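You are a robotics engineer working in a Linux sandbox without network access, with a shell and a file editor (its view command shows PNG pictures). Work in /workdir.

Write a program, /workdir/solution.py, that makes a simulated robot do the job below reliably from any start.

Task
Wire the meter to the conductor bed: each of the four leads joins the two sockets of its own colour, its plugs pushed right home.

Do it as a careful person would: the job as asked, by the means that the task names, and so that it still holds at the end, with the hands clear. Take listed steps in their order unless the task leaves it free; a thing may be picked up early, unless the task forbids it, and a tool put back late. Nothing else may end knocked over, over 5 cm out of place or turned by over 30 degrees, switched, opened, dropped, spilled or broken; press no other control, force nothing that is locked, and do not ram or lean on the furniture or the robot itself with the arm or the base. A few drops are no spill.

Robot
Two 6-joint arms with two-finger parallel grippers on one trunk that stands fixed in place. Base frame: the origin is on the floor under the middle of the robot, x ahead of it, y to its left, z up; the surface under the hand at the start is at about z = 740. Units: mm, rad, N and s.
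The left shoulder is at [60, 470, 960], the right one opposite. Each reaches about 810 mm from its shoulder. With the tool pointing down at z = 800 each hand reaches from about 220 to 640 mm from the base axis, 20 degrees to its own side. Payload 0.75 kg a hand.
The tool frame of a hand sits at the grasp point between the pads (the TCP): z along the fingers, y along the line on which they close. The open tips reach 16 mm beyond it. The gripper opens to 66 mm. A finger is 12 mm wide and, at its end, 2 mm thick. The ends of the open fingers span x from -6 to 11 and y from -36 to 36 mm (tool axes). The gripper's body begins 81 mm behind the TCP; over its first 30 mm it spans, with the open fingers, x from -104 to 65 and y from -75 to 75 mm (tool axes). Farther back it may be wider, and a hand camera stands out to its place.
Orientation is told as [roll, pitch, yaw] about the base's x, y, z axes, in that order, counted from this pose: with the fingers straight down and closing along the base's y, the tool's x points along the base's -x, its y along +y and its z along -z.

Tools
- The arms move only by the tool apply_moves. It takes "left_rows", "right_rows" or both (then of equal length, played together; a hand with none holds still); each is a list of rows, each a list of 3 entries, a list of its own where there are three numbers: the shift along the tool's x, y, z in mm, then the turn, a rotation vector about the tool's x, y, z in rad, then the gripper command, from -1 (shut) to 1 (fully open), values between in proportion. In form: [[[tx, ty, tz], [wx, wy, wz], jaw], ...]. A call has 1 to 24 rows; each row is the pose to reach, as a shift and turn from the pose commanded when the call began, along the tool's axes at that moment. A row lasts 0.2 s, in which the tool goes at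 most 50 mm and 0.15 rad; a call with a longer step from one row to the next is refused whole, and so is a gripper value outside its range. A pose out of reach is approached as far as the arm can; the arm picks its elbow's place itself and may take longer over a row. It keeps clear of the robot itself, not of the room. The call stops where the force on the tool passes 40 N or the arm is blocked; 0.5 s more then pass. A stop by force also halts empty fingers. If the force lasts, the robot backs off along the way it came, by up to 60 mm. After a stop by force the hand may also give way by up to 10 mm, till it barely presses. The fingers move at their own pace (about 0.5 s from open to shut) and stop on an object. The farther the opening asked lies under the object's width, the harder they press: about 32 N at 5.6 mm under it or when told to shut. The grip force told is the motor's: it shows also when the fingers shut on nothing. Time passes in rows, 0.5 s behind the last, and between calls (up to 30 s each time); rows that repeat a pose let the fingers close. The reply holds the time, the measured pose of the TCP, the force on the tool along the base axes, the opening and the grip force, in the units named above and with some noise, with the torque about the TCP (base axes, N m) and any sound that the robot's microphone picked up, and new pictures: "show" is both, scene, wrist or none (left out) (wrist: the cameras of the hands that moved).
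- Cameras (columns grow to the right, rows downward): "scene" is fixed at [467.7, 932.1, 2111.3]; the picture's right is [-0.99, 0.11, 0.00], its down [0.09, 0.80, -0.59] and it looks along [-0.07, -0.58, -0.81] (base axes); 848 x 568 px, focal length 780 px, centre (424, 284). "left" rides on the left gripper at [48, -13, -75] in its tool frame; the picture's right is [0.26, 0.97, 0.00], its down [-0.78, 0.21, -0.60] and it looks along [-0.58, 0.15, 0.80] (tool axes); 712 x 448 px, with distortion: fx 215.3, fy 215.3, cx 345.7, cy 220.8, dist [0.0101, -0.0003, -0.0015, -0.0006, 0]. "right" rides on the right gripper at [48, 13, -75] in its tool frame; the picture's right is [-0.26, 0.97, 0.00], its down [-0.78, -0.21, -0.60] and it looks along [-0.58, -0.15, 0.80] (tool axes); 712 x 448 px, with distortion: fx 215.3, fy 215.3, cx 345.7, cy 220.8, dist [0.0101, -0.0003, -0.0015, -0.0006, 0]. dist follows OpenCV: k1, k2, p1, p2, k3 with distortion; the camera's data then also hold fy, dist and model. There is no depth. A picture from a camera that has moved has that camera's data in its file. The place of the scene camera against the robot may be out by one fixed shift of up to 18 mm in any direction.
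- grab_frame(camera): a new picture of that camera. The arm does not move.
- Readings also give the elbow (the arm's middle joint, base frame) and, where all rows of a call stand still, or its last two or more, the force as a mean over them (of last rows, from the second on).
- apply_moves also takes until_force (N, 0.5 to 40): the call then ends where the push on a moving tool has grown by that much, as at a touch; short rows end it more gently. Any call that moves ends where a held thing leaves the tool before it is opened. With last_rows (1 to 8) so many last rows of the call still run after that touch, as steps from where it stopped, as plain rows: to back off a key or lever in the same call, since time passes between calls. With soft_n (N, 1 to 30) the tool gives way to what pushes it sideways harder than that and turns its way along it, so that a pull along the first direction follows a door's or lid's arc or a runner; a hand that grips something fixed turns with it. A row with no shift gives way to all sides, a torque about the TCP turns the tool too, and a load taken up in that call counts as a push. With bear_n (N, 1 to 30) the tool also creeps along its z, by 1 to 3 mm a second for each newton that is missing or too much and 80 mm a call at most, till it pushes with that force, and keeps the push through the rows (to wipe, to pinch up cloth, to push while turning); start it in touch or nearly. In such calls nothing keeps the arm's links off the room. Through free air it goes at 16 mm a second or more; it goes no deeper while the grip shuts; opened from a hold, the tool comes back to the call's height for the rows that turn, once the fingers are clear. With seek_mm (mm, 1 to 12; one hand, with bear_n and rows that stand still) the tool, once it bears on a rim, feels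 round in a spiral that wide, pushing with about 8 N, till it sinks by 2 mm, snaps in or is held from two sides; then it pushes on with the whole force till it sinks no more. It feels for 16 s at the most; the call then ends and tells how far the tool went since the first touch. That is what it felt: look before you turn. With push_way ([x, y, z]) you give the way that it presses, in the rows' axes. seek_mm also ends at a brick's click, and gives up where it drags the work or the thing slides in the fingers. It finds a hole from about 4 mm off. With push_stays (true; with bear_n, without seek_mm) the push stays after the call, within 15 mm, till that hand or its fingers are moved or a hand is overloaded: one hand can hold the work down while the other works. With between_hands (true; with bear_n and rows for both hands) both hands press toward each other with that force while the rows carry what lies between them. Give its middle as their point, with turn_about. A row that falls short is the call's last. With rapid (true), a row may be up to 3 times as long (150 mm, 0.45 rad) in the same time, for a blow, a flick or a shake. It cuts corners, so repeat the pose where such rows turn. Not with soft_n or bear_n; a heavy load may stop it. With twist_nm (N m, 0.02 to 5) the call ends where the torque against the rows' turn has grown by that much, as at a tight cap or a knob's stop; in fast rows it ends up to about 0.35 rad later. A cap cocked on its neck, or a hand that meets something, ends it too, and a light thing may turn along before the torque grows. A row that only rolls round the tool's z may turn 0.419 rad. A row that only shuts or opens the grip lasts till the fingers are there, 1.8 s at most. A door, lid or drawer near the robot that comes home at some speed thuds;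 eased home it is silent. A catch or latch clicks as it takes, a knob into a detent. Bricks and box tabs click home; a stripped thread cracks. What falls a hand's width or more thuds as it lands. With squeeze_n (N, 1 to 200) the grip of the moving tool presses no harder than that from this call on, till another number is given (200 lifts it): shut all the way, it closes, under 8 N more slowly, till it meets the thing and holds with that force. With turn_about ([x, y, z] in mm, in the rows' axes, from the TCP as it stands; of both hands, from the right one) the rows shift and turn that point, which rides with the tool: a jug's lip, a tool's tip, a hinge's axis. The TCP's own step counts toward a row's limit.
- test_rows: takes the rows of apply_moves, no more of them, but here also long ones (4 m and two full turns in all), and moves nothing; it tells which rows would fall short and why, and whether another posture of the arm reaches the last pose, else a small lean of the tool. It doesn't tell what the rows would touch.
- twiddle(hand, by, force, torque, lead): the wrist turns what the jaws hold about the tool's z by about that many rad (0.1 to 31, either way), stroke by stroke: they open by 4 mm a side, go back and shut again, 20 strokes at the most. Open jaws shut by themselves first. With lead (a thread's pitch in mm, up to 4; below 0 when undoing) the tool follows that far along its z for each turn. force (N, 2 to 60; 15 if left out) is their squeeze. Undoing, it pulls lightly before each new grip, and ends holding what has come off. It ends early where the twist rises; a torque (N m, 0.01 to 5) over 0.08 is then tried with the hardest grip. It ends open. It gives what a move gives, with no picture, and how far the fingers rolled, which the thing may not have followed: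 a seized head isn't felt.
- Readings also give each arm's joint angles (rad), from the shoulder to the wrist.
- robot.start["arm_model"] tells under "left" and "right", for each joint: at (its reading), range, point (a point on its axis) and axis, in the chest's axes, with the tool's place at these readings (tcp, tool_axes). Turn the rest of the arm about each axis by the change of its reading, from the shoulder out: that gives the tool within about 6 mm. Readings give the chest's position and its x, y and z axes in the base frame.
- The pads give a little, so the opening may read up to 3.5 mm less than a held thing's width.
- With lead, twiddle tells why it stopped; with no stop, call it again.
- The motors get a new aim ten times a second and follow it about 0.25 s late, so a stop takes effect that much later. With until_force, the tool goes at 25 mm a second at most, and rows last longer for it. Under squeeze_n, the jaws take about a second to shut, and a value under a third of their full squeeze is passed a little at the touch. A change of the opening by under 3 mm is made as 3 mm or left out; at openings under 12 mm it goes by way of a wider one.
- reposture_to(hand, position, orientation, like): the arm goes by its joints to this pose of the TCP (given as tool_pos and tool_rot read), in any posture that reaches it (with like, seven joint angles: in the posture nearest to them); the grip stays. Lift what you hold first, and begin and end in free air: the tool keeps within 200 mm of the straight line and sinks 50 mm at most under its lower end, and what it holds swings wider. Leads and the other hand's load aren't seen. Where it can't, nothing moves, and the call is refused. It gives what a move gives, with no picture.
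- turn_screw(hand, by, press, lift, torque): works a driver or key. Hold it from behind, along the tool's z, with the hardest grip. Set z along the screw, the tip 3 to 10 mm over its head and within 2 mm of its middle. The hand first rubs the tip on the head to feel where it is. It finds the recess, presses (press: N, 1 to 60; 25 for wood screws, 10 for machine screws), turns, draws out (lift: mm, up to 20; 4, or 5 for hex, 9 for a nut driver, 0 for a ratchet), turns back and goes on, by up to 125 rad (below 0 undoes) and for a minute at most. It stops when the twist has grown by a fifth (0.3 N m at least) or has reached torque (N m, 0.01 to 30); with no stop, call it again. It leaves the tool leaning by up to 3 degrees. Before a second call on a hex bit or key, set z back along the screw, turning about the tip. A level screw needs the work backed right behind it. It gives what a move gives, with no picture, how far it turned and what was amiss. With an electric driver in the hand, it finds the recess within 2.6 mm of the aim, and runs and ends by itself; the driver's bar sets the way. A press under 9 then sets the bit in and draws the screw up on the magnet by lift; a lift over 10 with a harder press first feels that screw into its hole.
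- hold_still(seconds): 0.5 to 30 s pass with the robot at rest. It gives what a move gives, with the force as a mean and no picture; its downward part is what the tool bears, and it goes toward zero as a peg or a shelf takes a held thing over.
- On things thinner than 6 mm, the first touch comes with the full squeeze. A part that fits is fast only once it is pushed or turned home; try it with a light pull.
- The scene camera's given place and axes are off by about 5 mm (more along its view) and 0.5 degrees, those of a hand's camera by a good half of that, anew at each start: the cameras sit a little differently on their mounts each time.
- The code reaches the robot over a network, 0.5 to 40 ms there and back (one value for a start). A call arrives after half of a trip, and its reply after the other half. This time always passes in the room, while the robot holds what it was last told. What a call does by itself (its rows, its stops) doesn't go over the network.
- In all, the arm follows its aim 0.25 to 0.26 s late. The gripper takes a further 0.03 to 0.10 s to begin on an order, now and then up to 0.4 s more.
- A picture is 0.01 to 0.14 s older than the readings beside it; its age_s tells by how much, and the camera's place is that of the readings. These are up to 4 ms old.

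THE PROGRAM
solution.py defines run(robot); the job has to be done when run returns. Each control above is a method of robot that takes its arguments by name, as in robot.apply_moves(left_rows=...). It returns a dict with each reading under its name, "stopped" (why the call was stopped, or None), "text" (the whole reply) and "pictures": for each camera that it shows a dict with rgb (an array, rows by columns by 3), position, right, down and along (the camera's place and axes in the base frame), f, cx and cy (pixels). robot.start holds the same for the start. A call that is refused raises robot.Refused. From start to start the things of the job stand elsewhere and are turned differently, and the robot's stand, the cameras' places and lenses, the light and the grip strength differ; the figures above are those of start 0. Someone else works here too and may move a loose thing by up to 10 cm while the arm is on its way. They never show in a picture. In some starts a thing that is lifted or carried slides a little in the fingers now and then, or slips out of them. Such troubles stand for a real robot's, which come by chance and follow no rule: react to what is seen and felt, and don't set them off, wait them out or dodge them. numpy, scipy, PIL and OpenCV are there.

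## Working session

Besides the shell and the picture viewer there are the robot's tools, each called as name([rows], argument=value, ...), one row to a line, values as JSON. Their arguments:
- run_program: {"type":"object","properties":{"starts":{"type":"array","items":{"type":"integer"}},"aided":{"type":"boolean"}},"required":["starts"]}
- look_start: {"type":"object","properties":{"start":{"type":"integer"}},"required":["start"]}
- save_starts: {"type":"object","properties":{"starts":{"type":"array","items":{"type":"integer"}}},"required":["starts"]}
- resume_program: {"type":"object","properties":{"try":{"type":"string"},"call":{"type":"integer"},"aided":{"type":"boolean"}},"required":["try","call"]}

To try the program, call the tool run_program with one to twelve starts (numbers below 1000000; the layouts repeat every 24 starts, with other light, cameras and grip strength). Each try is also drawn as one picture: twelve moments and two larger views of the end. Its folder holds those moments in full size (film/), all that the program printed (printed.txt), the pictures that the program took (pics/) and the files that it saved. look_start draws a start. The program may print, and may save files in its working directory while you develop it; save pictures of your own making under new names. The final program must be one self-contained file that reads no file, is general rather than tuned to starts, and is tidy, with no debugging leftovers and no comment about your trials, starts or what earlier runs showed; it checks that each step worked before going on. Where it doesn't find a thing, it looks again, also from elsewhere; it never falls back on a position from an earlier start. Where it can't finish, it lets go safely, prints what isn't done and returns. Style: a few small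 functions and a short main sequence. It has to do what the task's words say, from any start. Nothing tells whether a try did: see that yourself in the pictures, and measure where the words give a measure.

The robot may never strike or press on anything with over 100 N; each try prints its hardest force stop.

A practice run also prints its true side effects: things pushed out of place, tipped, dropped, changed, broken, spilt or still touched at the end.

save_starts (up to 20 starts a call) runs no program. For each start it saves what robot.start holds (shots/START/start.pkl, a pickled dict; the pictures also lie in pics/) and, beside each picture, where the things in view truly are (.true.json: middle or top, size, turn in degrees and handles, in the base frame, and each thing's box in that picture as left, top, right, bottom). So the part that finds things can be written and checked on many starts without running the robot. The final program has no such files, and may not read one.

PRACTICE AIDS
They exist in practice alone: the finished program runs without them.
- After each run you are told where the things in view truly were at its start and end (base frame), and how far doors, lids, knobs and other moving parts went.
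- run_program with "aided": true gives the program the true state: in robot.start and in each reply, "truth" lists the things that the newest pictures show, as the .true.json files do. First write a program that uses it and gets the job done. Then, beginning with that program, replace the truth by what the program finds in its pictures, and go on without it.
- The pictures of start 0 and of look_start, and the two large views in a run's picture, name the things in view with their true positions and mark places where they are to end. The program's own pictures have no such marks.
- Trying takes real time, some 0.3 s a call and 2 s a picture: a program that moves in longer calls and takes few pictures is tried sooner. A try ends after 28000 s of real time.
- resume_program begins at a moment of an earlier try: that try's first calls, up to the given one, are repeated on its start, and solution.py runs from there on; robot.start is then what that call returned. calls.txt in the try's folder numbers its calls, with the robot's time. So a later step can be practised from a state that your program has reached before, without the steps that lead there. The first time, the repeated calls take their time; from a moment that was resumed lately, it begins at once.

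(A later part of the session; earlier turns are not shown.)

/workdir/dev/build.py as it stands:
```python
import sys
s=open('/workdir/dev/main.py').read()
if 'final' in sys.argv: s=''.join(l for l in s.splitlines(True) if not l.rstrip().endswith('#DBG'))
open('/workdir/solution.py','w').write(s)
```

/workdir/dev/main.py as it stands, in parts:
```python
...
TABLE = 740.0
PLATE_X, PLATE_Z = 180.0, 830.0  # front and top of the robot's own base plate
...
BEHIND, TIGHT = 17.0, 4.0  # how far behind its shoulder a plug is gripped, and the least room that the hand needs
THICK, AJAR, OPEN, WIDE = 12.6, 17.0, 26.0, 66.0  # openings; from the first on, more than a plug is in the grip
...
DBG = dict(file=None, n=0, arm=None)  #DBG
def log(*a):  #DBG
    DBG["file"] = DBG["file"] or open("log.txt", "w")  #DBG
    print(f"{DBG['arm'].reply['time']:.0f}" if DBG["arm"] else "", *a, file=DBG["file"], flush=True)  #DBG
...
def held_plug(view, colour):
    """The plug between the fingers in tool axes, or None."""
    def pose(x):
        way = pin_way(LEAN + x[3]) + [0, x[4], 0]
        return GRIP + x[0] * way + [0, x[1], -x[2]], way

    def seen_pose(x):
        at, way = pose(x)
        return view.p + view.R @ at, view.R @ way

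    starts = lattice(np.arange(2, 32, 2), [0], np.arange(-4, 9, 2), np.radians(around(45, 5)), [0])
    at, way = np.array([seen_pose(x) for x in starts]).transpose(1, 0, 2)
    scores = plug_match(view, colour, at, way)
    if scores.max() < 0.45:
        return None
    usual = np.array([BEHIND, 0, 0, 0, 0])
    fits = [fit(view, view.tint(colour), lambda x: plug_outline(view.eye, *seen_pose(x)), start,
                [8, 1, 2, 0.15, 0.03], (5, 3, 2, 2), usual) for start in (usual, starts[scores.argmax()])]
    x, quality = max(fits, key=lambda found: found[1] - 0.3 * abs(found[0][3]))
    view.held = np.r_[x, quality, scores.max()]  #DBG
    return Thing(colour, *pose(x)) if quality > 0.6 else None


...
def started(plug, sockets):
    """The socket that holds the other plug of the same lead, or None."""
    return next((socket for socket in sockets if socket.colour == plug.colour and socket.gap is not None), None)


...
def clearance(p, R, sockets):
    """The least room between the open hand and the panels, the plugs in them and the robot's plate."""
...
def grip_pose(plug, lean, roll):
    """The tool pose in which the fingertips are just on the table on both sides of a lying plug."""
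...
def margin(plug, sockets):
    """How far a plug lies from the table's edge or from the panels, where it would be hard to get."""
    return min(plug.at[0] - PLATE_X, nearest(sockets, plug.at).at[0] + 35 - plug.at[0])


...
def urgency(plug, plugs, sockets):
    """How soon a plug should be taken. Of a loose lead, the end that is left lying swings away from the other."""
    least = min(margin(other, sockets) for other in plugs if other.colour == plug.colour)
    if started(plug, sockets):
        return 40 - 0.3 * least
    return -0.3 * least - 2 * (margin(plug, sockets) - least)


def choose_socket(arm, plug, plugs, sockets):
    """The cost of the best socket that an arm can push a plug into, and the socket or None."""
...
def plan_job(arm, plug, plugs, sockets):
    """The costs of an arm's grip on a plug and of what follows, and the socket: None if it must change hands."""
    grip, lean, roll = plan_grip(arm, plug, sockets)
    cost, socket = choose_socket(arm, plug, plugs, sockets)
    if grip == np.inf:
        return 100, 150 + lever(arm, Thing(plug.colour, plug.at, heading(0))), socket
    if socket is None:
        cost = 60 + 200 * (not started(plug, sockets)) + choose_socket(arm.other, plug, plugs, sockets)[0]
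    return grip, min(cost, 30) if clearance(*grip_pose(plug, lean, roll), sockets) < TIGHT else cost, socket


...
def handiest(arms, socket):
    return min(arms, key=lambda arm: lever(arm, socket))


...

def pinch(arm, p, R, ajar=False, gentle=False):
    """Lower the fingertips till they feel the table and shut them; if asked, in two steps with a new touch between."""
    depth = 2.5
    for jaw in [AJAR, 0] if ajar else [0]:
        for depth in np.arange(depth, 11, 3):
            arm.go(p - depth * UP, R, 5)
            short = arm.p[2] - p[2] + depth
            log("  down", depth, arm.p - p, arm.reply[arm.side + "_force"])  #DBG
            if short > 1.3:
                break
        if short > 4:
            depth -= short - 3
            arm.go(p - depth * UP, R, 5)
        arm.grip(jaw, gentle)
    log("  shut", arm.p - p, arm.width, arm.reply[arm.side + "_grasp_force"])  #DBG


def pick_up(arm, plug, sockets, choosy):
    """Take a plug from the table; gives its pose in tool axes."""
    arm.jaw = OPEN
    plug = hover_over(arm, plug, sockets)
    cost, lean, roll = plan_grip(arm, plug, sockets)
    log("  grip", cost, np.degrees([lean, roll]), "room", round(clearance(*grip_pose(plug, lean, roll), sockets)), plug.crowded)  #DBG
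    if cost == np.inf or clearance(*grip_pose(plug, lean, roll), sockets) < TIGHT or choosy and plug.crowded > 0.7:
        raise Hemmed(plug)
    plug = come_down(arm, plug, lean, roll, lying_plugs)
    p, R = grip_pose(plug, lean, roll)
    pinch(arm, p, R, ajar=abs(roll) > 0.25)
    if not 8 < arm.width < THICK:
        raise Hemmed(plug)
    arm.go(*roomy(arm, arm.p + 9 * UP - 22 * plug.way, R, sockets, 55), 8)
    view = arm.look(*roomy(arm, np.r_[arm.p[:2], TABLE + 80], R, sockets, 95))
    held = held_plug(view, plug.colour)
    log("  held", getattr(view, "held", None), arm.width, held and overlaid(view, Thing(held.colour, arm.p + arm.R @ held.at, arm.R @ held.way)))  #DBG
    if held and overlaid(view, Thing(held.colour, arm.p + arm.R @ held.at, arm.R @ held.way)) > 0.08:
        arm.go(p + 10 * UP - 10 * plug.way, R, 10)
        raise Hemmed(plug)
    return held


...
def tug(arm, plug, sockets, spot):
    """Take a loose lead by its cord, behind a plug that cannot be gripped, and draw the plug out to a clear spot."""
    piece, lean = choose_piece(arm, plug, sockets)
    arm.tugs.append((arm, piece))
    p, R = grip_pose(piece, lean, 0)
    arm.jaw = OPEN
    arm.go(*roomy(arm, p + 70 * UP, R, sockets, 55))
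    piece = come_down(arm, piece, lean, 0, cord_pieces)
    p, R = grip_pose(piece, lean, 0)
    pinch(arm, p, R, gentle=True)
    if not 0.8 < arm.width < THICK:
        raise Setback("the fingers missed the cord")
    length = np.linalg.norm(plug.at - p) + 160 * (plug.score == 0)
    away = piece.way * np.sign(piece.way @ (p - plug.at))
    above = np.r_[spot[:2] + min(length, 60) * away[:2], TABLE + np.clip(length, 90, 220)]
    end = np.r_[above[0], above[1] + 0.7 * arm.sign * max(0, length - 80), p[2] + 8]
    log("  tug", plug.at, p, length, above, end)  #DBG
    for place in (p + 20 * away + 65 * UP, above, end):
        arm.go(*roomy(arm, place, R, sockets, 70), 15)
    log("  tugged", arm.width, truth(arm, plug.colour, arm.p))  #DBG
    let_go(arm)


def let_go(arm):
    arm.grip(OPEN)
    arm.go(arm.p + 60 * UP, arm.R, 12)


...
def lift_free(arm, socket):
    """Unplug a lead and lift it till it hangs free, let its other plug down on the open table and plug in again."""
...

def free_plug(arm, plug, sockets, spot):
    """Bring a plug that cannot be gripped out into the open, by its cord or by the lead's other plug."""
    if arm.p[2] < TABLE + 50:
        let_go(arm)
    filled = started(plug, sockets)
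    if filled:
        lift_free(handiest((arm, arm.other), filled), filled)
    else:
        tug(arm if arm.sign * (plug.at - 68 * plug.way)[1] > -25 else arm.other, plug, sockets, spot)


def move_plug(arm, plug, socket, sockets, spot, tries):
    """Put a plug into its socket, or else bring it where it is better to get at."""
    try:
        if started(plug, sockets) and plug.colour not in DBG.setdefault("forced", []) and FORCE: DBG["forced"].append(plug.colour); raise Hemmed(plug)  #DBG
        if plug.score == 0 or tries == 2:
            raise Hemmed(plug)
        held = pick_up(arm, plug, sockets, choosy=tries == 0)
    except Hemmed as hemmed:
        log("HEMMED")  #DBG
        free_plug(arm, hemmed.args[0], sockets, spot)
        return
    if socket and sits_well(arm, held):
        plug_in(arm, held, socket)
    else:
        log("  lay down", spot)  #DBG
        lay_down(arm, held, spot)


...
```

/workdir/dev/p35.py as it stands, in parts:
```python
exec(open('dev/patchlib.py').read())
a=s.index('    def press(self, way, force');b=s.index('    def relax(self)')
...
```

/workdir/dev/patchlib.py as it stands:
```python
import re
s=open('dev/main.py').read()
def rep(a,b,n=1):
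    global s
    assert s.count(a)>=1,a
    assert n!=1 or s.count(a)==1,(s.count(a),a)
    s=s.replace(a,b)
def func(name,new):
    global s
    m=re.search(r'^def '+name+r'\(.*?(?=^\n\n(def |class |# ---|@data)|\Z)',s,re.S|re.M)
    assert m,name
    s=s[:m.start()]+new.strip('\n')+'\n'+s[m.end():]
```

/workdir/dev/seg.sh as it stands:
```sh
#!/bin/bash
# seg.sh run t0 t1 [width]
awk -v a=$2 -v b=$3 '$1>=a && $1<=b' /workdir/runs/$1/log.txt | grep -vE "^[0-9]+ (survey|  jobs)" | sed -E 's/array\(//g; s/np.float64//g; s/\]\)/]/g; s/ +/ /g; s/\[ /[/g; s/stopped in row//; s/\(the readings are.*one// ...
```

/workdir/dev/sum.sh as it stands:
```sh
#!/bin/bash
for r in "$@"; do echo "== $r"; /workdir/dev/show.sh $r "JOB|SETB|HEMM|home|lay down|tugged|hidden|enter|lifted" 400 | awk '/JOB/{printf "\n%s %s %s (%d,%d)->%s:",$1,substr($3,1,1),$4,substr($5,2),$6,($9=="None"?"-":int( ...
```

View /workdir/view/a.png

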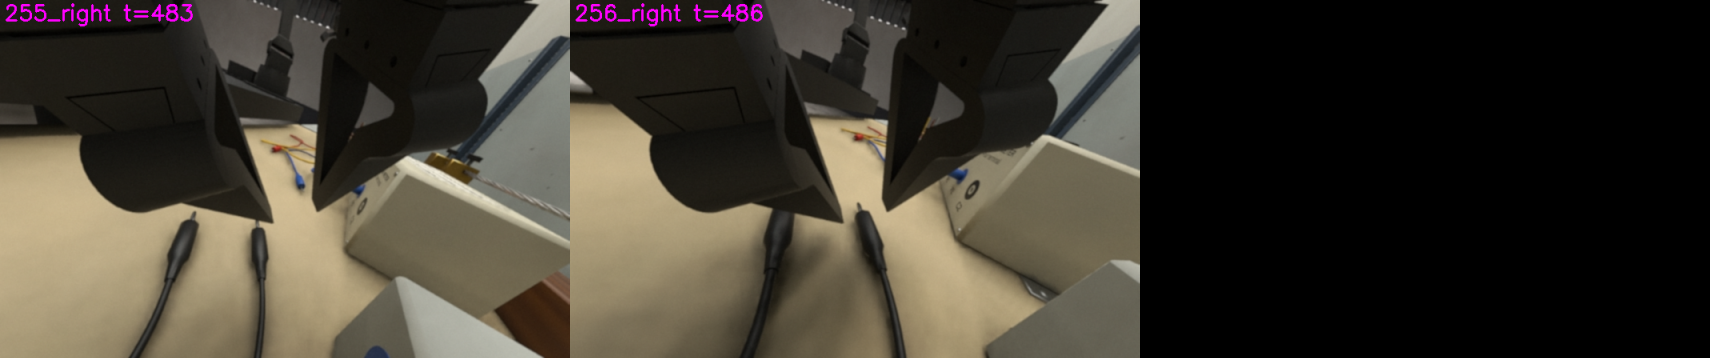

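```bash
cd /workdir && cat > /tmp/p.py <<'EOF'
exec(open('dev/patchlib.py').read())
rep('''def pinch(arm, p, R, ajar=False, gentle=False):
    """Lower the fingertips till they feel the table and shut them; if asked, in two steps with a new touch between."""
    depth = 2.5
    for jaw in [AJAR, 0] if ajar else [0]:
''','''def pinch(arm, p, R, gentle=False):
    """Lower the fingertips till they feel the table and shut them; a rolled hand does so in two steps."""
    rolled = abs(R[2, 1])
    depth = 2.5 - 12 * rolled
    for jaw in [AJAR, 0] if rolled > 0.25 else [0]:
''')
rep('''    pinch(arm, p, R, ajar=abs(roll) > 0.25)
''','''    pinch(arm, p, R)
''')
rep('''    above = np.r_[spot[:2] + min(length, 60) * away[:2], TABLE + np.clip(length, 90, 220)]
''','''    above = np.r_[spot[:2] + min(length, 60) * away[:2], TABLE + np.clip(length, 90, 220)]
    above[0] = max(above[0], PLATE_X + 160)  # nearer to the table's edge, the lead might slide off
''')
rep('''    if socket is None:
        cost = 60 + 200 * (not started(plug, sockets)) + choose_socket(arm.other, plug, plugs, sockets)[0]
    return grip, min(cost, 30) if clearance(*grip_pose(plug, lean, roll), sockets) < TIGHT else cost, socket
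''','''    loose = not started(plug, sockets)
    if clearance(*grip_pose(plug, lean, roll), sockets) < TIGHT:
        return grip, 30 + 400 * loose, socket
    if socket is None:
        cost = 60 + 200 * loose + choose_socket(arm.other, plug, plugs, sockets)[0]
    return grip, cost, socket
''')
rep('''    return -0.3 * least - 2 * (margin(plug, sockets) - least)
''','''    return -0.3 * least - 2 * min(60, margin(plug, sockets) - least)
''')
func('free_plug','''
def free_plug(arm, plug, sockets, spot):
    """Bring a plug that cannot be gripped out into the open, by the lead's other plug or else by its cord."""
    filled = started(plug, sockets)
    if filled:
        lift_free(handiest((arm, arm.other), filled), filled)
    else:
        tug(arm if arm.sign * (plug.at - 68 * plug.way)[1] > -25 else arm.other, plug, sockets, spot)
''')
rep('''        log("HEMMED")  #DBG
        free_plug(arm, hemmed.args[0], sockets, spot)
        return
''','''        log("HEMMED")  #DBG
        if arm.p[2] < TABLE + 50:
            let_go(arm)
        if tries or plug.score == 0 or started(plug, sockets):
            free_plug(arm, hemmed.args[0], sockets, spot)
        return
''')
open('dev/main.py','w').write(s)
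EOF
python3 /tmp/p.py; python3 dev/build.py; cp dev/main.py dev/main_049.py; dev/seg.sh 048_start97 783 975 200 | grep -v "press\|inspect\|again\|down\|STATE"
```

```text
783 JOB right black [376.22 -62.78 746.2 ] -> [475.07 -19.39 784.1 ]
790 grip 20.30 [22. -10.] room 12 0.0
796 shut [-1.56 0.04 0.33] 11.5 28.9
798 held [16.52 -1.06 -3.3 0.09 0.02 0.78 0.8 ] 11.5 0.0
808 sight 45 0 ring [472.36 -27.39 787.41] [-0. 0.01 0.03] [1. 0.91 -0.26] tip-ring [-41.2 7.33 -2. ] [0. 0.08 -0.09] ([403.0, -16.0, 786.0], 83, -3.0)
808 held [17.26 0.28 1.03 -0.02 0.09 0.7 0.75] 11.5
810 sight 20 0 ring [472.06 -28.62 785.11] [-0. 0. 0.] [1. 0.6 -0.18] tip-ring [-20.01 0.01 -0.21] [0. 0.05 -0.07] ([426.0, -28.0, 781.0], 79, -1.0)
817 enter [0. -0.5] [0.54 0.9 -0.55] [5.77 -3.09 -0.55] [6.29 -2.87 -0.93] [6.48 -2.75 -1.13] [-21.7, -7.0, 2.5] ([452.0, -31.0, 781.0], 79, -4.0)
821 sight 45 0 ring [474.29 -29.25 784.53] [-0. 0.01 -0. ] [0.89 0.55 -0.19] tip-ring [-48.35 0.03 -0.11] [0. 0.05 -0.07] ([399.0, -29.0, 780.0], 79, 1.0)
821 held [13.95 -0.85 -1.07 0.23 -0.01 0.56 0.77] 11.5
821 SETBACK the plug has shifted in the fingers
837 JOB right black [332.76 -49.08 746.2 ] -> [474.35 -30.11 784.84]
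840 grip 0.0 [22. 0.] room 43 0.0
845 shut [1.48 3.31 0.7 ] 11.5 28.8
848 held [15.58 -0.79 -2.3 0.09 0.01 0.81 0.81] 11.5 0.0
855 sight 45 0 ring [473.15 -30.3 785.09] [-0. -0. -0.01] [1. 0.65 -0.25] tip-ring [-43.37 0.16 0.67] [0. 0.05 -0.06] ([401.0, -25.0, 787.0], 85, 11.0)
855 held [15.37 -1.13 -2.44 0.07 0.02 0.57 0.81] 11.5
855 SETBACK the plug has shifted in the fingers
871 JOB right black [383.02 -16.24 746.2 ] -> [473.22 -30.27 785.58]
875 grip 0.0 [22. 0.] room 34 0.0
880 shut [-0.27 2.19 0.7 ] 11.5 29.1
883 held [15.07 -0.22 3.13 0.24 0.01 0.88 0.75] 11.5 0.0
890 sight 45 0 ring [473.26 -31.18 785.26] [-0. -0.01 0.02] [1. 0.59 -0.27] tip-ring [-45.34 0.33 1.76] [0. 0.06 -0.06] ([402.0, -25.0, 786.0], 89, 82.0)
890 held [14.19 -0.22 2.69 0.25 -0. 0.74 0.71] 11.5
891 sight 20 0 ring [477.34 -30.58 782.28] [0. -0. -0.] [0.81 0.42 -0.09] tip-ring [-23.53 0.09 1.91] [0. 0.03 -0.08] ([428.0, -25.0, 784.0], 92, 113.0)
899 enter [0. -0.5] [-0.95 3.17 -0.76] [-0.85 3.28 -1.06] [-0.55 3.18 -1.26] [-0.37 3.56 -1.63] [-15.6, 3.1, 1.0] ([451.0, -22.0, 781.0], 92, 116.0)
903 sight 45 0 ring [472.75 -30.42 783.4 ] [-0. 0. 0.01] [1. 0.68 -0.24] tip-ring [-40.85 0.04 -1.58] [0. 0.03 -0.08] ([406.0, -25.0, 781.0], 92, 122.0)
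903 held [14.16 -0.67 2.24 0.23 -0.01 0.67 0.73] 11.5
904 sight 20 0 ring [474.26 -30.48 782.43] [0. -0. -0.] [0.79 0.42 -0.18] tip-ring [-21.21 -0.67 -0.19] [0. 0.02 -0.07] ([427.0, -25.0, 782.0], 92, 117.0)
912 enter [0. 0.] [1.73 2.34 0.38] [2.7 1.85 -0.26] [2.9 1.85 -0.69] [2.88 1.94 -0.86] [-20.6, -8.2, 2.6] ([451.0, -22.0, 783.0], 91, 107.0)
916 sight 45 0 ring [472.44 -30.68 782.72] [-0. -0. -0.] [1. 0.63 -0.25] tip-ring [-44.29 -0.71 -0.19] [0. 0.02 -0.07] ([402.0, -25.0, 782.0], 92, 119.0)
916 held [14.72 -0.49 2.2 0.22 -0.01 0.67 0.73] 11.5
917 sight 20 0 ring [474.38 -30.5 782.59] [0. -0. -0.] [0.81 0.42 -0.16] tip-ring [-22.05 -0.82 1.21] [0. 0.03 -0.07] ([426.0, -25.0, 783.0], 91, 106.0)
925 enter [-0.5 -0.5] [0.13 -0.52 -0.6 ] [3.12 -2.33 -0.63] [4.22 -1.54 -0.87] [8.4 -1.27 1.26] [-18.1, -9.8, 0.7] ([456.0, -26.0, 784.0], 85, 26.0)
936 home True ([467.0, -25.0, 782.0], 89, 73.0)
974 JOB left black [407.5 -88.02 746.2 ] -> None
```

```bash
cd /workdir && cat > dev/heldq.py <<'EOF'
import sys,glob,numpy as np
rows=[]
for pat in sys.argv[1:]:
  for d in sorted(glob.glob(f'runs/{pat}_*')):
    prev='';Q=[];col=''
    L=open(d+'/log.txt').read().split('\n')
    for i,l in enumerate(L):
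        if ' JOB ' in l: col=l.split()[3]
        if ' held ' in l:
            x=np.array(l[l.index('[')+1:l.index(']')].split(),float) if '[' in l else np.zeros(7)
            rows.append((d[5:],l.split()[0],col,'sight' in prev,x,L[i+1][:60], l.split(']')[-1], prev[prev.rfind('(['):] if 'sight' in prev else ''))
        prev=l
for c in ('black','blue','red','yellow'):
  for s in (0,1):
    q=[r[4][5] for r in rows if r[2]==c and r[3]==s];print(c,s,len(q),np.percentile(q,[0,2,5,10,25,50]).round(2))
np.set_printoptions(precision=2,suppress=True)
for r in rows:
    if 'SETBACK' in r[5] or ('lay down' in r[5] and not(9.5<r[4][0]<26 and r[4][2]<3.5 and -.17<r[4][3]<.25 and r[4][5]>.6)): print(*r[:5],r[6],r[7],'lay' if 'lay' in r[5] else '')
EOF
python3 dev/heldq.py 036 042 046 048
```

```text
Traceback (most recent call last):
  File "/workdir/dev/heldq.py", line 15, in <module>
    q=[r[4][5] for r in rows if r[2]==c and r[3]==s];print(c,s,len(q),np.percentile(q,[0,2,5,10,25,50]).round(2))
       ~~~~^^^
IndexError: index 5 is out of bounds for axis 0 with size 3
```

```bash
cd /workdir && sed -i "s/if ' held ' in l:/if '  held ' in l:/" dev/heldq.py && python3 dev/heldq.py 036 042 046 048
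```

```text
black 0 107 [0.69 0.78 0.81 0.86 0.9  0.93]
black 1 130 [0.56 0.65 0.68 0.81 0.84 0.88]
blue 0 118 [0.68 0.78 0.85 0.91 0.93 0.96]
blue 1 114 [0.62 0.67 0.83 0.9  0.92 0.96]
red 0 91 [0.81 0.87 0.89 0.92 0.92 0.96]
red 1 103 [0.79 0.88 0.89 0.92 0.92 0.96]
yellow 0 112 [0.5  0.71 0.84 0.87 0.92 0.93]
yellow 1 107 [0.85 0.88 0.88 0.89 0.92 0.96]
036_start50 454 blue False [ 9.02  0.28 -5.39  0.04  0.    0.9   0.87]  11.9 0.0  lay
036_start50 669 yellow False [15.52  0.04  0.78 -0.24 -0.01  1.    0.84]  11.3 0.0  lay
036_start57 276 black True [ 9.27 -0.28 -5.38  0.04 -0.02  0.93  0.9 ]  11.4 ([455.0, -75.0, 782.0], 81, -81.0) 
036_start58 400 black True [13.51  0.6  -4.99  0.04 -0.    0.93  0.84]  11.7 ([454.0, -331.0, 780.0], 83, -80.0) 
036_start60 633 black False [16.5  -1.01  1.05 -0.2   0.03  1.    0.88]  12.2 0.0  lay
036_start61 209 yellow False [15.26  0.07  0.9  -0.4   0.03  1.    0.87]  12.0 0.0  lay
036_start64 406 yellow False [15.19 -0.41  0.79 -0.2   0.01  0.96  0.85]  11.4 0.0  lay
036_start65 345 blue False [17.17  0.51  3.55 -0.33 -0.01  1.    0.85]  11.5 0.0  lay
036_start66 353 blue False [14.96 -1.16  1.17 -0.2  -0.    1.    0.88]  12.2 0.0  lay
042_start73 327 yellow False [15.6  -0.67  1.65 -0.21  0.01  1.    0.81]  11.3 0.0  lay
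042_start76 177 red True [18.05 -0.8   1.91 -0.18  0.02  1.    0.87]  11.3 ([454.0, 25.0, 780.0], 101, 173.0) 
042_start76 496 blue False [16.71  0.18  1.39 -0.19 -0.    1.    0.85]  11.3 0.0  lay
042_start78 392 black True [13.59  0.47 -3.09 -0.18 -0.02  1.    0.88]  11.5 ([453.0, -337.0, 781.0], 97, -100.0) 
042_start80 704 yellow False [19.04 -0.58  4.52 -0.2  -0.01  0.96  0.79]  11.4 0.0  lay
042_start81 224 black False [12.07  0.53 -5.85 -0.29  0.01  0.91  0.91]  12.0 0.0  lay
042_start91 230 black False [13.61  0.8  -1.14 -0.19 -0.01  1.    0.88]  12.1 0.0  lay
046_start53 205 black False [15.44  0.98 -4.03 -0.2   0.03  0.82  0.88]  11.3 0.0  lay
046_start73 183 yellow False [15.2  -0.38  1.94 -0.21  0.    1.    0.84]  11.3 0.0  lay
046_start77 196 black False [14.16  1.03 -2.58 -0.2   0.03  0.83  0.88]  11.5 0.0  lay
046_start81 193 black False [12.57  0.78 -5.45 -0.24  0.    0.94  0.91]  12.0 0.0  lay
046_start81 469 yellow False [14.    1.    2.71 -0.28  0.02  0.87  0.83]  12.4 0.0  lay
046_start84 282 blue False [8.71 0.45 1.9  0.08 0.02 0.93 0.79]  11.6 0.0  lay
046_start85 198 yellow True [11.39 -0.98 -4.4  -0.02 -0.01  1.    0.86]  11.4 ([460.0, 26.0, 779.0], 92, -103.0) 
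046_start88 379 blue True [17.34 -0.03  1.53  0.29  0.01  0.72  0.8 ]  11.5 ([452.0, -228.0, 786.0], 77, -103.0) 
046_start88 481 black True [14.95  0.12 -4.62 -0.   -0.    1.    0.87]  11.5 ([454.0, -74.0, 785.0], 93, -93.0) 
048_start102 276 black False [15.04  0.01 -3.71 -0.19 -0.02  1.    0.88]  11.7 0.0  lay
048_start104 306 blue False [14.87 -0.31 -0.4  -0.19 -0.02  1.    0.86]  12.2 0.0  lay
048_start104 555 black False [15.95 -0.01  2.39 -0.31 -0.02  1.    0.88]  11.5 0.0  lay
048_start105 195 black False [12.5  -0.35 -7.58 -0.22 -0.02  1.    0.85]  11.4 0.0  lay
048_start105 524 yellow True [19.23 -0.21 -4.69  0.07  0.02  0.93  0.84]  12.1 ([455.0, 222.0, 783.0], 88, 83.0) 
048_start106 415 yellow False [19.57 -0.74  5.66 -0.2   0.02  0.84  0.73]  11.6 0.0  lay
048_start106 643 yellow False [19.66 -0.24 -2.53  0.09 -0.01  0.5   0.67]  11.6 None  lay
048_start96 185 red False [14.73 -0.9   4.09 -0.17  0.01  1.    0.88]  11.6 0.0  lay
048_start97 821 black True [13.95 -0.85 -1.07  0.23 -0.01  0.56  0.77]  11.5 ([399.0, -29.0, 780.0], 79, 1.0) 
048_start97 855 black True [15.37 -1.13 -2.44  0.07  0.02  0.57  0.81]  11.5 ([401.0, -25.0, 787.0], 85, 11.0) 
048_start99 386 blue False [ 9.41  1.12 -8.08 -0.07  0.01  0.97  0.87]  11.3 0.0  lay
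```

```bash
cd /workdir && sed -i 's/return Thing(colour, \*pose(x)) if quality > 0.6 else None/return Thing(colour, *pose(x)) if quality > 0.5 else None/' dev/main.py && python3 dev/build.py; cp dev/main.py dev/main_049.py; grep -n "quality > 0.5" solution.py
```

```text
384:    return Thing(colour, *pose(x)) if quality > 0.5 else None
```

run_program(starts=[107,108,109,110,111,112,113,114,115,116,117,118], aided=true)

```text
start 107: the program ran to its end; ended at 999 s after 491 calls; force stops 1, the hardest at 40 N; side effects: none; picture: runs/049_start107/film.png
truly, at the start (base frame, mm): blue meter lead middle [401.0, 219.0, 743.0]; blue banana plug middle [465.0, 74.0, 746.0], turned 19.0 degrees; blue banana plug middle [510.0, 103.0, 746.0], turned -167.0 degrees; red meter lead middle [375.0, 210.0, 745.0]; red banana plug middle [272.0, 88.0, 746.0], turned -36.0 degrees; red banana plug middle [316.0, 64.0, 746.0], turned -23.0 degrees; black meter lead middle [515.0, -270.0, 783.0]; black banana plug middle [407.0, -174.0, 746.0], turned -139.0 degrees; black banana plug middle [451.0, -141.0, 746.0], turned 23.0 degrees; yellow meter lead middle [339.0, -199.0, 743.0]; yellow banana plug middle [339.0, -40.0, 746.0], turned -87.0 degrees; yellow banana plug middle [392.0, -49.0, 746.0], turned -37.0 degrees
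truly, at the end (base frame, mm): blue meter lead middle [390.0, -168.0, 757.0]; blue banana plug middle [517.0, -75.0, 782.0], turned -158.0 degrees; blue banana plug middle [517.0, -280.0, 782.0], turned -158.0 degrees; red meter lead middle [456.0, 148.0, 762.0]; red banana plug middle [517.0, 25.0, 782.0], turned 94.0 degrees; red banana plug middle [517.0, 280.0, 782.0], turned -92.0 degrees; black meter lead middle [399.0, -206.0, 757.0]; black banana plug middle [517.0, -380.0, 782.0], turned -89.0 degrees; black banana plug middle [517.0, -125.0, 782.0], turned 89.0 degrees; yellow meter lead middle [391.0, 27.0, 758.0]; yellow banana plug middle [517.0, 180.0, 782.0], turned 91.0 degrees; yellow banana plug middle [517.0, -25.0, 782.0], turned -95.0 degrees

start 108: the program ran to its end; ended at 809 s after 403 calls; force stops 2, the hardest at 40 N; side effects: none; picture: runs/049_start108/film.png
truly, at the start (base frame, mm): blue meter lead middle [327.0, 162.0, 743.0]; blue banana plug middle [319.0, 3.0, 746.0], turned 51.0 degrees; blue banana plug middle [372.0, 10.0, 746.0], turned 176.0 degrees; red meter lead middle [319.0, 291.0, 743.0]; red banana plug middle [264.0, 136.0, 746.0], turned 99.0 degrees; red banana plug middle [310.0, 140.0, 746.0], turned -148.0 degrees; black meter lead middle [474.0, -108.0, 743.0]; black banana plug middle [420.0, 37.0, 746.0], turned -29.0 degrees; black banana plug middle [471.0, 54.0, 746.0], turned -112.0 degrees; yellow meter lead middle [302.0, -259.0, 743.0]; yellow banana plug middle [304.0, -100.0, 746.0], turned -21.0 degrees
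truly, at the end (base frame, mm): blue meter lead middle [371.0, -130.0, 755.0]; blue banana plug middle [517.0, -230.0, 782.0], turned -89.0 degrees; blue banana plug middle [517.0, -25.0, 782.0], turned -94.0 degrees; red meter lead middle [398.0, 205.0, 756.0]; red banana plug middle [517.0, 330.0, 782.0], turned -91.0 degrees; red banana plug middle [517.0, 75.0, 782.0], turned 95.0 degrees; black meter lead middle [384.0, -204.0, 771.0]; black banana plug middle [517.0, -330.0, 782.0], turned 90.0 degrees; black banana plug middle [517.0, -75.0, 782.0], turned 90.0 degrees; yellow meter lead middle [379.0, 116.0, 757.0]; yellow banana plug middle [517.0, 25.0, 782.0], turned -90.0 degrees; yellow banana plug middle [517.0, 230.0, 782.0], turned -81.0 degrees

start 109: the program ran to its end; ended at 658 s after 334 calls; force stops 0; side effects: none; picture: runs/049_start109/film.png
truly, at the start (base frame, mm): blue meter lead middle [473.0, 243.0, 743.0]; blue banana plug middle [387.0, 118.0, 746.0], turned 54.0 degrees; blue banana plug middle [431.0, 86.0, 746.0], turned 91.0 degrees; red meter lead middle [280.0, 163.0, 743.0]; red banana plug middle [323.0, 10.0, 746.0], turned 107.0 degrees; red banana plug middle [372.0, 33.0, 746.0], turned 103.0 degrees; black meter lead middle [400.0, -254.0, 743.0]; black banana plug middle [370.0, -97.0, 746.0], turned -45.0 degrees; black banana plug middle [424.0, -97.0, 746.0], turned -132.0 degrees; yellow meter lead middle [239.0, -226.0, 743.0]; yellow banana plug middle [252.0, -67.0, 746.0], turned -80.0 degrees; yellow banana plug middle [304.0, -81.0, 746.0], turned -44.0 degrees
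truly, at the end (base frame, mm): blue meter lead middle [398.0, -140.0, 761.0]; blue banana plug middle [517.0, -230.0, 782.0], turned 99.0 degrees; blue banana plug middle [517.0, -25.0, 782.0], turned 90.0 degrees; red meter lead middle [378.0, 207.0, 754.0]; red banana plug middle [517.0, 75.0, 782.0], turned 180.0 degrees; red banana plug middle [517.0, 330.0, 782.0], turned -91.0 degrees; black meter lead middle [377.0, -209.0, 763.0]; black banana plug middle [517.0, -75.0, 782.0], turned 89.0 degrees; black banana plug middle [517.0, -330.0, 782.0], turned 90.0 degrees; yellow meter lead middle [390.0, 125.0, 757.0]; yellow banana plug middle [517.0, 25.0, 782.0], turned -90.0 degrees; yellow banana plug middle [517.0, 230.0, 782.0], turned -179.0 degrees

start 110: the program ran to its end; ended at 763 s after 376 calls; force stops 0; side effects: none; picture: runs/049_start110/film.png
truly, at the start (base frame, mm): blue meter lead middle [478.0, 104.0, 742.0]; blue banana plug middle [430.0, -42.0, 746.0], turned -2.0 degrees; blue banana plug middle [481.0, -57.0, 746.0], turned 12.0 degrees; red meter lead middle [371.0, 204.0, 743.0]; red banana plug middle [287.0, 68.0, 746.0], turned 59.0 degrees; red banana plug middle [337.0, 48.0, 746.0], turned 56.0 degrees; black meter lead middle [307.0, -198.0, 743.0]; black banana plug middle [321.0, -39.0, 746.0], turned -60.0 degrees; black banana plug middle [373.0, -54.0, 746.0], turned -148.0 degrees; yellow meter lead middle [447.0, -421.0, 743.0]; yellow banana plug middle [394.0, -271.0, 746.0], turned -55.0 degrees; yellow banana plug middle [448.0, -262.0, 746.0], turned -20.0 degrees
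truly, at the end (base frame, mm): blue meter lead middle [404.0, -145.0, 760.0]; blue banana plug middle [517.0, -75.0, 782.0], turned 90.0 degrees; blue banana plug middle [517.0, -280.0, 782.0], turned 90.0 degrees; red meter lead middle [402.0, 154.0, 755.0]; red banana plug middle [517.0, 280.0, 782.0], turned 178.0 degrees; red banana plug middle [517.0, 25.0, 782.0], turned 94.0 degrees; black meter lead middle [403.0, -257.0, 761.0]; black banana plug middle [517.0, -125.0, 782.0], turned -88.0 degrees; black banana plug middle [517.0, -380.0, 782.0], turned 90.0 degrees; yellow meter lead middle [397.0, 21.0, 757.0]; yellow banana plug middle [517.0, 180.0, 782.0], turned 91.0 degrees; yellow banana plug middle [517.0, -25.0, 782.0], turned -92.0 degrees

start 111: the program ran to its end; ended at 889 s after 425 calls; force stops 3, the hardest at 40 N; side effects: none; picture: runs/049_start111/film.png
truly, at the start (base frame, mm): blue meter lead middle [420.0, 332.0, 743.0]; blue banana plug middle [437.0, 174.0, 746.0], turned 105.0 degrees; blue banana plug middle [489.0, 189.0, 746.0], turned 157.0 degrees; red meter lead middle [379.0, 210.0, 743.0]; red banana plug middle [341.0, 75.0, 746.0], turned -5.0 degrees; red banana plug middle [388.0, 48.0, 746.0], turned 115.0 degrees; black meter lead middle [438.0, -203.0, 743.0]; black banana plug middle [423.0, -44.0, 746.0], turned -50.0 degrees; black banana plug middle [477.0, -48.0, 746.0], turned -137.0 degrees; yellow meter lead middle [316.0, -294.0, 743.0]; yellow banana plug middle [342.0, -137.0, 746.0], turned -83.0 degrees; yellow banana plug middle [393.0, -155.0, 746.0], turned -49.0 degrees
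truly, at the end (base frame, mm): blue meter lead middle [428.0, -58.0, 767.0]; blue banana plug middle [517.0, -230.0, 782.0], turned -90.0 degrees; blue banana plug middle [517.0, -25.0, 782.0], turned 90.0 degrees; red meter lead middle [406.0, 192.0, 753.0]; red banana plug middle [517.0, 330.0, 782.0], turned -92.0 degrees; red banana plug middle [517.0, 75.0, 782.0], turned 95.0 degrees; black meter lead middle [407.0, -207.0, 758.0]; black banana plug middle [517.0, -75.0, 782.0], turned 86.0 degrees; black banana plug middle [517.0, -330.0, 782.0], turned -90.0 degrees; yellow meter lead middle [413.0, 98.0, 763.0]; yellow banana plug middle [517.0, 25.0, 782.0], turned -90.0 degrees; yellow banana plug middle [517.0, 230.0, 782.0], turned 83.0 degrees

start 112: the program ran to its end; ended at 833 s after 407 calls; force stops 4, the hardest at 40 N; side effects: none; picture: runs/049_start112/film.png
truly, at the start (base frame, mm): blue meter lead middle [316.0, 183.0, 743.0]; blue banana plug middle [386.0, 37.0, 746.0], turned 59.0 degrees; blue banana plug middle [431.0, 73.0, 746.0], turned -114.0 degrees; red meter lead middle [366.0, 223.0, 744.0]; red banana plug middle [257.0, 108.0, 746.0], turned -121.0 degrees; red banana plug middle [302.0, 76.0, 746.0], turned -124.0 degrees; black meter lead middle [479.0, -297.0, 743.0]; black banana plug middle [401.0, -171.0, 746.0], turned 6.0 degrees; black banana plug middle [445.0, -138.0, 746.0], turned -104.0 degrees; yellow meter lead middle [288.0, -160.0, 743.0]; yellow banana plug middle [244.0, -7.0, 746.0], turned -58.0 degrees; yellow banana plug middle [298.0, -1.0, 746.0], turned -23.0 degrees
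truly, at the end (base frame, mm): blue meter lead middle [371.0, -126.0, 756.0]; blue banana plug middle [517.0, -230.0, 782.0], turned 103.0 degrees; blue banana plug middle [517.0, -25.0, 782.0], turned 91.0 degrees; red meter lead middle [471.0, 253.0, 753.0]; red banana plug middle [517.0, 330.0, 782.0], turned -92.0 degrees; red banana plug middle [517.0, 75.0, 782.0], turned 136.0 degrees; black meter lead middle [416.0, -181.0, 779.0]; black banana plug middle [517.0, -75.0, 782.0], turned 99.0 degrees; black banana plug middle [517.0, -330.0, 782.0], turned -90.0 degrees; yellow meter lead middle [370.0, 126.0, 755.0]; yellow banana plug middle [517.0, 230.0, 782.0], turned 111.0 degrees; yellow banana plug middle [517.0, 25.0, 782.0], turned 93.0 degrees

start 113: the program ran to its end; ended at 767 s after 378 calls; force stops 2, the hardest at 40 N; side effects: none; picture: runs/049_start113/film.png
truly, at the start (base frame, mm): blue meter lead middle [416.0, 217.0, 744.0]; blue banana plug middle [350.0, 75.0, 746.0], turned 150.0 degrees; blue banana plug middle [402.0, 60.0, 746.0], turned 145.0 degrees; red meter lead middle [338.0, 352.0, 743.0]; red banana plug middle [336.0, 192.0, 746.0], turned 79.0 degrees; red banana plug middle [390.0, 201.0, 746.0], turned 99.0 degrees; black meter lead middle [351.0, -293.0, 743.0]; black banana plug middle [368.0, -134.0, 746.0], turned -61.0 degrees; black banana plug middle [420.0, -149.0, 746.0], turned -149.0 degrees; yellow meter lead middle [279.0, -170.0, 743.0]; yellow banana plug middle [235.0, -17.0, 746.0], turned -58.0 degrees; yellow banana plug middle [289.0, -12.0, 746.0], turned -24.0 degrees
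truly, at the end (base frame, mm): blue meter lead middle [369.0, -118.0, 760.0]; blue banana plug middle [517.0, -230.0, 782.0], turned 130.0 degrees; blue banana plug middle [517.0, -25.0, 782.0], turned 92.0 degrees; red meter lead middle [398.0, 205.0, 755.0]; red banana plug middle [517.0, 330.0, 782.0], turned -91.0 degrees; red banana plug middle [517.0, 75.0, 782.0], turned 177.0 degrees; black meter lead middle [381.0, -208.0, 760.0]; black banana plug middle [517.0, -330.0, 782.0], turned 88.0 degrees; black banana plug middle [517.0, -75.0, 782.0], turned 97.0 degrees; yellow meter lead middle [371.0, 120.0, 755.0]; yellow banana plug middle [517.0, 230.0, 782.0], turned 101.0 degrees; yellow banana plug middle [517.0, 25.0, 782.0], turned -93.0 degrees

start 114: the program ran to its end; ended at 809 s after 397 calls; force stops 5, the hardest at 40 N; side effects: none; picture: runs/049_start114/film.png
truly, at the start (base frame, mm): blue meter lead middle [484.0, 244.0, 743.0]; blue banana plug middle [413.0, 114.0, 746.0], turned 39.0 degrees; blue banana plug middle [458.0, 84.0, 746.0], turned 101.0 degrees; red meter lead middle [247.0, 183.0, 743.0]; red banana plug middle [242.0, 23.0, 746.0], turned 89.0 degrees; red banana plug middle [296.0, 31.0, 746.0], turned 86.0 degrees; black meter lead middle [302.0, -265.0, 743.0]; black banana plug middle [353.0, -116.0, 746.0], turned 2.0 degrees; black banana plug middle [401.0, -139.0, 746.0], turned -71.0 degrees; yellow meter lead middle [339.0, -161.0, 743.0]; yellow banana plug middle [382.0, -11.0, 746.0], turned -52.0 degrees; yellow banana plug middle [434.0, -29.0, 746.0], turned -63.0 degrees
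truly, at the end (base frame, mm): blue meter lead middle [374.0, -115.0, 755.0]; blue banana plug middle [517.0, -230.0, 782.0], turned 107.0 degrees; blue banana plug middle [517.0, -25.0, 782.0], turned -94.0 degrees; red meter lead middle [397.0, 204.0, 758.0]; red banana plug middle [517.0, 330.0, 782.0], turned -92.0 degrees; red banana plug middle [517.0, 75.0, 782.0], turned -93.0 degrees; black meter lead middle [377.0, -200.0, 754.0]; black banana plug middle [517.0, -75.0, 782.0], turned -134.0 degrees; black banana plug middle [517.0, -330.0, 782.0], turned 91.0 degrees; yellow meter lead middle [373.0, 117.0, 753.0]; yellow banana plug middle [517.0, 230.0, 782.0], turned -105.0 degrees; yellow banana plug middle [517.0, 25.0, 782.0], turned -92.0 degrees

start 115: the program ran to its end; ended at 778 s after 394 calls; force stops 0; side effects: none; picture: runs/049_start115/film.png
truly, at the start (base frame, mm): blue meter lead middle [363.0, 361.0, 743.0]; blue banana plug middle [291.0, 215.0, 746.0], turned -109.0 degrees; blue banana plug middle [361.0, 202.0, 746.0], turned -7.0 degrees; red meter lead middle [288.0, 295.0, 743.0]; red banana plug middle [266.0, 138.0, 746.0], turned 25.0 degrees; red banana plug middle [320.0, 139.0, 746.0], turned 162.0 degrees; black meter lead middle [446.0, -228.0, 743.0]; black banana plug middle [387.0, -95.0, 746.0], turned 1.0 degrees; black banana plug middle [432.0, -66.0, 746.0], turned -115.0 degrees; yellow meter lead middle [331.0, -109.0, 743.0]; yellow banana plug middle [242.0, 16.0, 746.0], turned -24.0 degrees; yellow banana plug middle [286.0, 47.0, 746.0], turned -22.0 degrees
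truly, at the end (base frame, mm): blue meter lead middle [343.0, -26.0, 755.0]; blue banana plug middle [467.0, 75.0, 782.0], turned 134.0 degrees; blue banana plug middle [467.0, -130.0, 782.0], turned 117.0 degrees; red meter lead middle [359.0, 307.0, 756.0]; red banana plug middle [467.0, 430.0, 782.0], turned -92.0 degrees; red banana plug middle [467.0, 175.0, 782.0], turned -128.0 degrees; black meter lead middle [353.0, -106.0, 756.0]; black banana plug middle [467.0, -230.0, 782.0], turned 98.0 degrees; black banana plug middle [467.0, 25.0, 782.0], turned -96.0 degrees; yellow meter lead middle [349.0, 234.0, 764.0]; yellow banana plug middle [467.0, 330.0, 782.0], turned 91.0 degrees; yellow banana plug middle [467.0, 125.0, 782.0], turned 120.0 degrees

start 116: the program ran to its end; ended at 759 s after 378 calls; force stops 1, the hardest at 45 N; side effects: none; picture: runs/049_start116/film.png
truly, at the start (base frame, mm): blue meter lead middle [416.0, 243.0, 743.0]; blue banana plug middle [368.0, 91.0, 746.0], turned 86.0 degrees; blue banana plug middle [421.0, 84.0, 746.0], turned 131.0 degrees; red meter lead middle [239.0, 337.0, 743.0]; red banana plug middle [270.0, 180.0, 746.0], turned 90.0 degrees; red banana plug middle [321.0, 200.0, 746.0], turned 112.0 degrees; black meter lead middle [309.0, -256.0, 743.0]; black banana plug middle [369.0, -109.0, 746.0], turned -46.0 degrees; black banana plug middle [416.0, -137.0, 746.0], turned -176.0 degrees; yellow meter lead middle [363.0, -321.0, 744.0]; yellow banana plug middle [254.0, -201.0, 746.0], turned 128.0 degrees; yellow banana plug middle [299.0, -180.0, 747.0], turned 128.0 degrees
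truly, at the end (base frame, mm): blue meter lead middle [427.0, -155.0, 759.0]; blue banana plug middle [517.0, -230.0, 782.0], turned -90.0 degrees; blue banana plug middle [517.0, -25.0, 782.0], turned 96.0 degrees; red meter lead middle [393.0, 203.0, 756.0]; red banana plug middle [517.0, 330.0, 782.0], turned -92.0 degrees; red banana plug middle [517.0, 75.0, 782.0], turned -112.0 degrees; black meter lead middle [412.0, -209.0, 754.0]; black banana plug middle [517.0, -330.0, 782.0], turned 90.0 degrees; black banana plug middle [517.0, -75.0, 782.0], turned -89.0 degrees; yellow meter lead middle [390.0, 124.0, 758.0]; yellow banana plug middle [517.0, 25.0, 782.0], turned -93.0 degrees; yellow banana plug middle [517.0, 230.0, 782.0], turned -101.0 degrees

start 117: the program ran to its end; ended at 1010 s after 479 calls; force stops 6, the hardest at 40 N; side effects: none; picture: runs/049_start117/film.png
truly, at the start (base frame, mm): blue meter lead middle [295.0, 239.0, 745.0]; blue banana plug middle [368.0, 99.0, 746.0], turned -126.0 degrees; blue banana plug middle [413.0, 129.0, 746.0], turned -145.0 degrees; red meter lead middle [260.0, 234.0, 743.0]; red banana plug middle [250.0, 79.0, 746.0], turned 26.0 degrees; red banana plug middle [310.0, 78.0, 746.0], turned 5.0 degrees; black meter lead middle [436.0, -204.0, 743.0]; black banana plug middle [396.0, -50.0, 746.0], turned -41.0 degrees; black banana plug middle [450.0, -45.0, 746.0], turned -128.0 degrees; yellow meter lead middle [390.0, -343.0, 743.0]; yellow banana plug middle [286.0, -222.0, 746.0], turned -33.0 degrees; yellow banana plug middle [333.0, -194.0, 746.0], turned 1.0 degrees
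truly, at the end (base frame, mm): blue meter lead middle [370.0, -123.0, 755.0]; blue banana plug middle [517.0, -230.0, 782.0], turned -91.0 degrees; blue banana plug middle [517.0, -25.0, 782.0], turned 90.0 degrees; red meter lead middle [451.0, 183.0, 760.0]; red banana plug middle [517.0, 330.0, 782.0], turned -105.0 degrees; red banana plug middle [517.0, 75.0, 782.0], turned -90.0 degrees; black meter lead middle [389.0, -234.0, 758.0]; black banana plug middle [517.0, -75.0, 782.0], turned -88.0 degrees; black banana plug middle [517.0, -330.0, 782.0], turned 87.0 degrees; yellow meter lead middle [386.0, 143.0, 769.0]; yellow banana plug middle [517.0, 25.0, 782.0], turned -91.0 degrees; yellow banana plug middle [517.0, 230.0, 782.0], turned -90.0 degrees

start 118: the program ran to its end; ended at 1104 s after 554 calls; force stops 8, the hardest at 48 N; side effects: none; picture: runs/049_start118/film.png
truly, at the start (base frame, mm): blue meter lead middle [477.0, 247.0, 743.0]; blue banana plug middle [419.0, 104.0, 746.0], turned 90.0 degrees; blue banana plug middle [470.0, 85.0, 746.0], turned 98.0 degrees; red meter lead middle [325.0, 222.0, 743.0]; red banana plug middle [291.0, 66.0, 746.0], turned 79.0 degrees; red banana plug middle [345.0, 64.0, 746.0], turned 75.0 degrees; black meter lead middle [437.0, -254.0, 743.0]; black banana plug middle [395.0, -103.0, 746.0], turned 4.0 degrees; black banana plug middle [449.0, -92.0, 746.0], turned -136.0 degrees; yellow meter lead middle [384.0, -351.0, 743.0]; yellow banana plug middle [291.0, -212.0, 746.0], turned -20.0 degrees; yellow banana plug middle [345.0, -207.0, 746.0], turned 11.0 degrees
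truly, at the end (base frame, mm): blue meter lead middle [397.0, -125.0, 758.0]; blue banana plug middle [517.0, -280.0, 782.0], turned 90.0 degrees; blue banana plug middle [517.0, -75.0, 782.0], turned -90.0 degrees; red meter lead middle [388.0, 114.0, 756.0]; red banana plug middle [517.0, 25.0, 782.0], turned 94.0 degrees; red banana plug middle [517.0, 280.0, 782.0], turned -91.0 degrees; black meter lead middle [385.0, -249.0, 768.0]; black banana plug middle [517.0, -125.0, 782.0], turned 75.0 degrees; black banana plug middle [517.0, -380.0, 782.0], turned 91.0 degrees; yellow meter lead middle [407.0, 34.0, 768.0]; yellow banana plug middle [517.0, -25.0, 782.0], turned -92.0 degrees; yellow banana plug middle [517.0, 180.0, 782.0], turned 122.0 degrees
```

```bash
cd /workdir; ls; ls dev; cat dev/sum2.sh; cat dev/stops.sh; wc -l dev/main.py
```

```text
__pycache__
dev
pics
runs
shots
solution.py
start0
view
arm.py
at.py
b1.py
b2.py
b3.py
b4.py
base.py
build.py
e1.py
e2.py
e3.py
e4.py
e5.py
e6.py
e7.py
e8.py
e8base.py
e9.py
edge.py
exp_common.py
fin.py
frames.pkl
geo.py
grid.py
heldq.py
id1.py
id2.py
joints.pkl
kin.py
last.py
main.py
main_019.py
main_021.py
main_023.py
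main_024.py
main_025.py
main_026.py
main_027.py
main_028.py
main_029.py
main_036.py
main_042.py
main_046.py
main_048.py
main_049.py
mk.sh
mont.py
p26.py
p27.py
p28.py
p29.py
p30.py
p31.py
p32.py
p33.py
p34.py
p35.py
patch1.py
patch2.py
patch3.py
patch4.py
patch5.py
patch6.py
patchlib.py
pics.py
pins.pkl
prof.py
scn.py
seats.pkl
see.py
seg.sh
show.sh
state.sh
stops.sh
sum.sh
sum2.sh
t1.py
t10.py
t11.py
t12.py
t13.py
t2.py
t20.py
t21.py
t22.py
t23.py
t24.py
t25.py
t26.py
t27.py
t28.py
t29.py
t3.py
t30.py
t31.py
t32.py
t33.py
t34.py
t35.py
t36.py
t37.py
t38.py
t39.py
t4.py
t40.py
t41.py
t42.py
t43.py
t44.py
t45.py
t5.py
t6.py
t7.py
t8.py
t9.py
tr.py
tri.py
util.py
variants.py
vis.py
#!/bin/bash
for r in /workdir/runs/$1_*; do /workdir/dev/sum.sh $(basename $r) | tr '\n' ' ' | sed 's/->[-0-9]*:/:/g; s/SETBACK the/!/g; s/black/k/g; s/yellow/y/g; s/blue/b/g; s/ red/ r/g; s/ H/ /g; s/ c all (0,0)/ CHECK/g'; echo; done
#!/bin/bash
for d in /workdir/runs/$1_*; do grep -E -B1 "STOP" $d/log.txt | grep -v "^--" | sed -E 's/array\(//g; s/ +/ /g; s/\(the readings.*one//; s/stopped in row//; s/the force on the tool passed its limit at//; s/; the commanded.*one//' | awk -v n=${d##*start} '/STOP/{print n, substr(prev,1,95), "|", substr($0,1,80)} {prev=$0}' | grep -vE "^[0-9]+ [0-9]+ press .* 40 N"; done
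1366 dev/main.py
```

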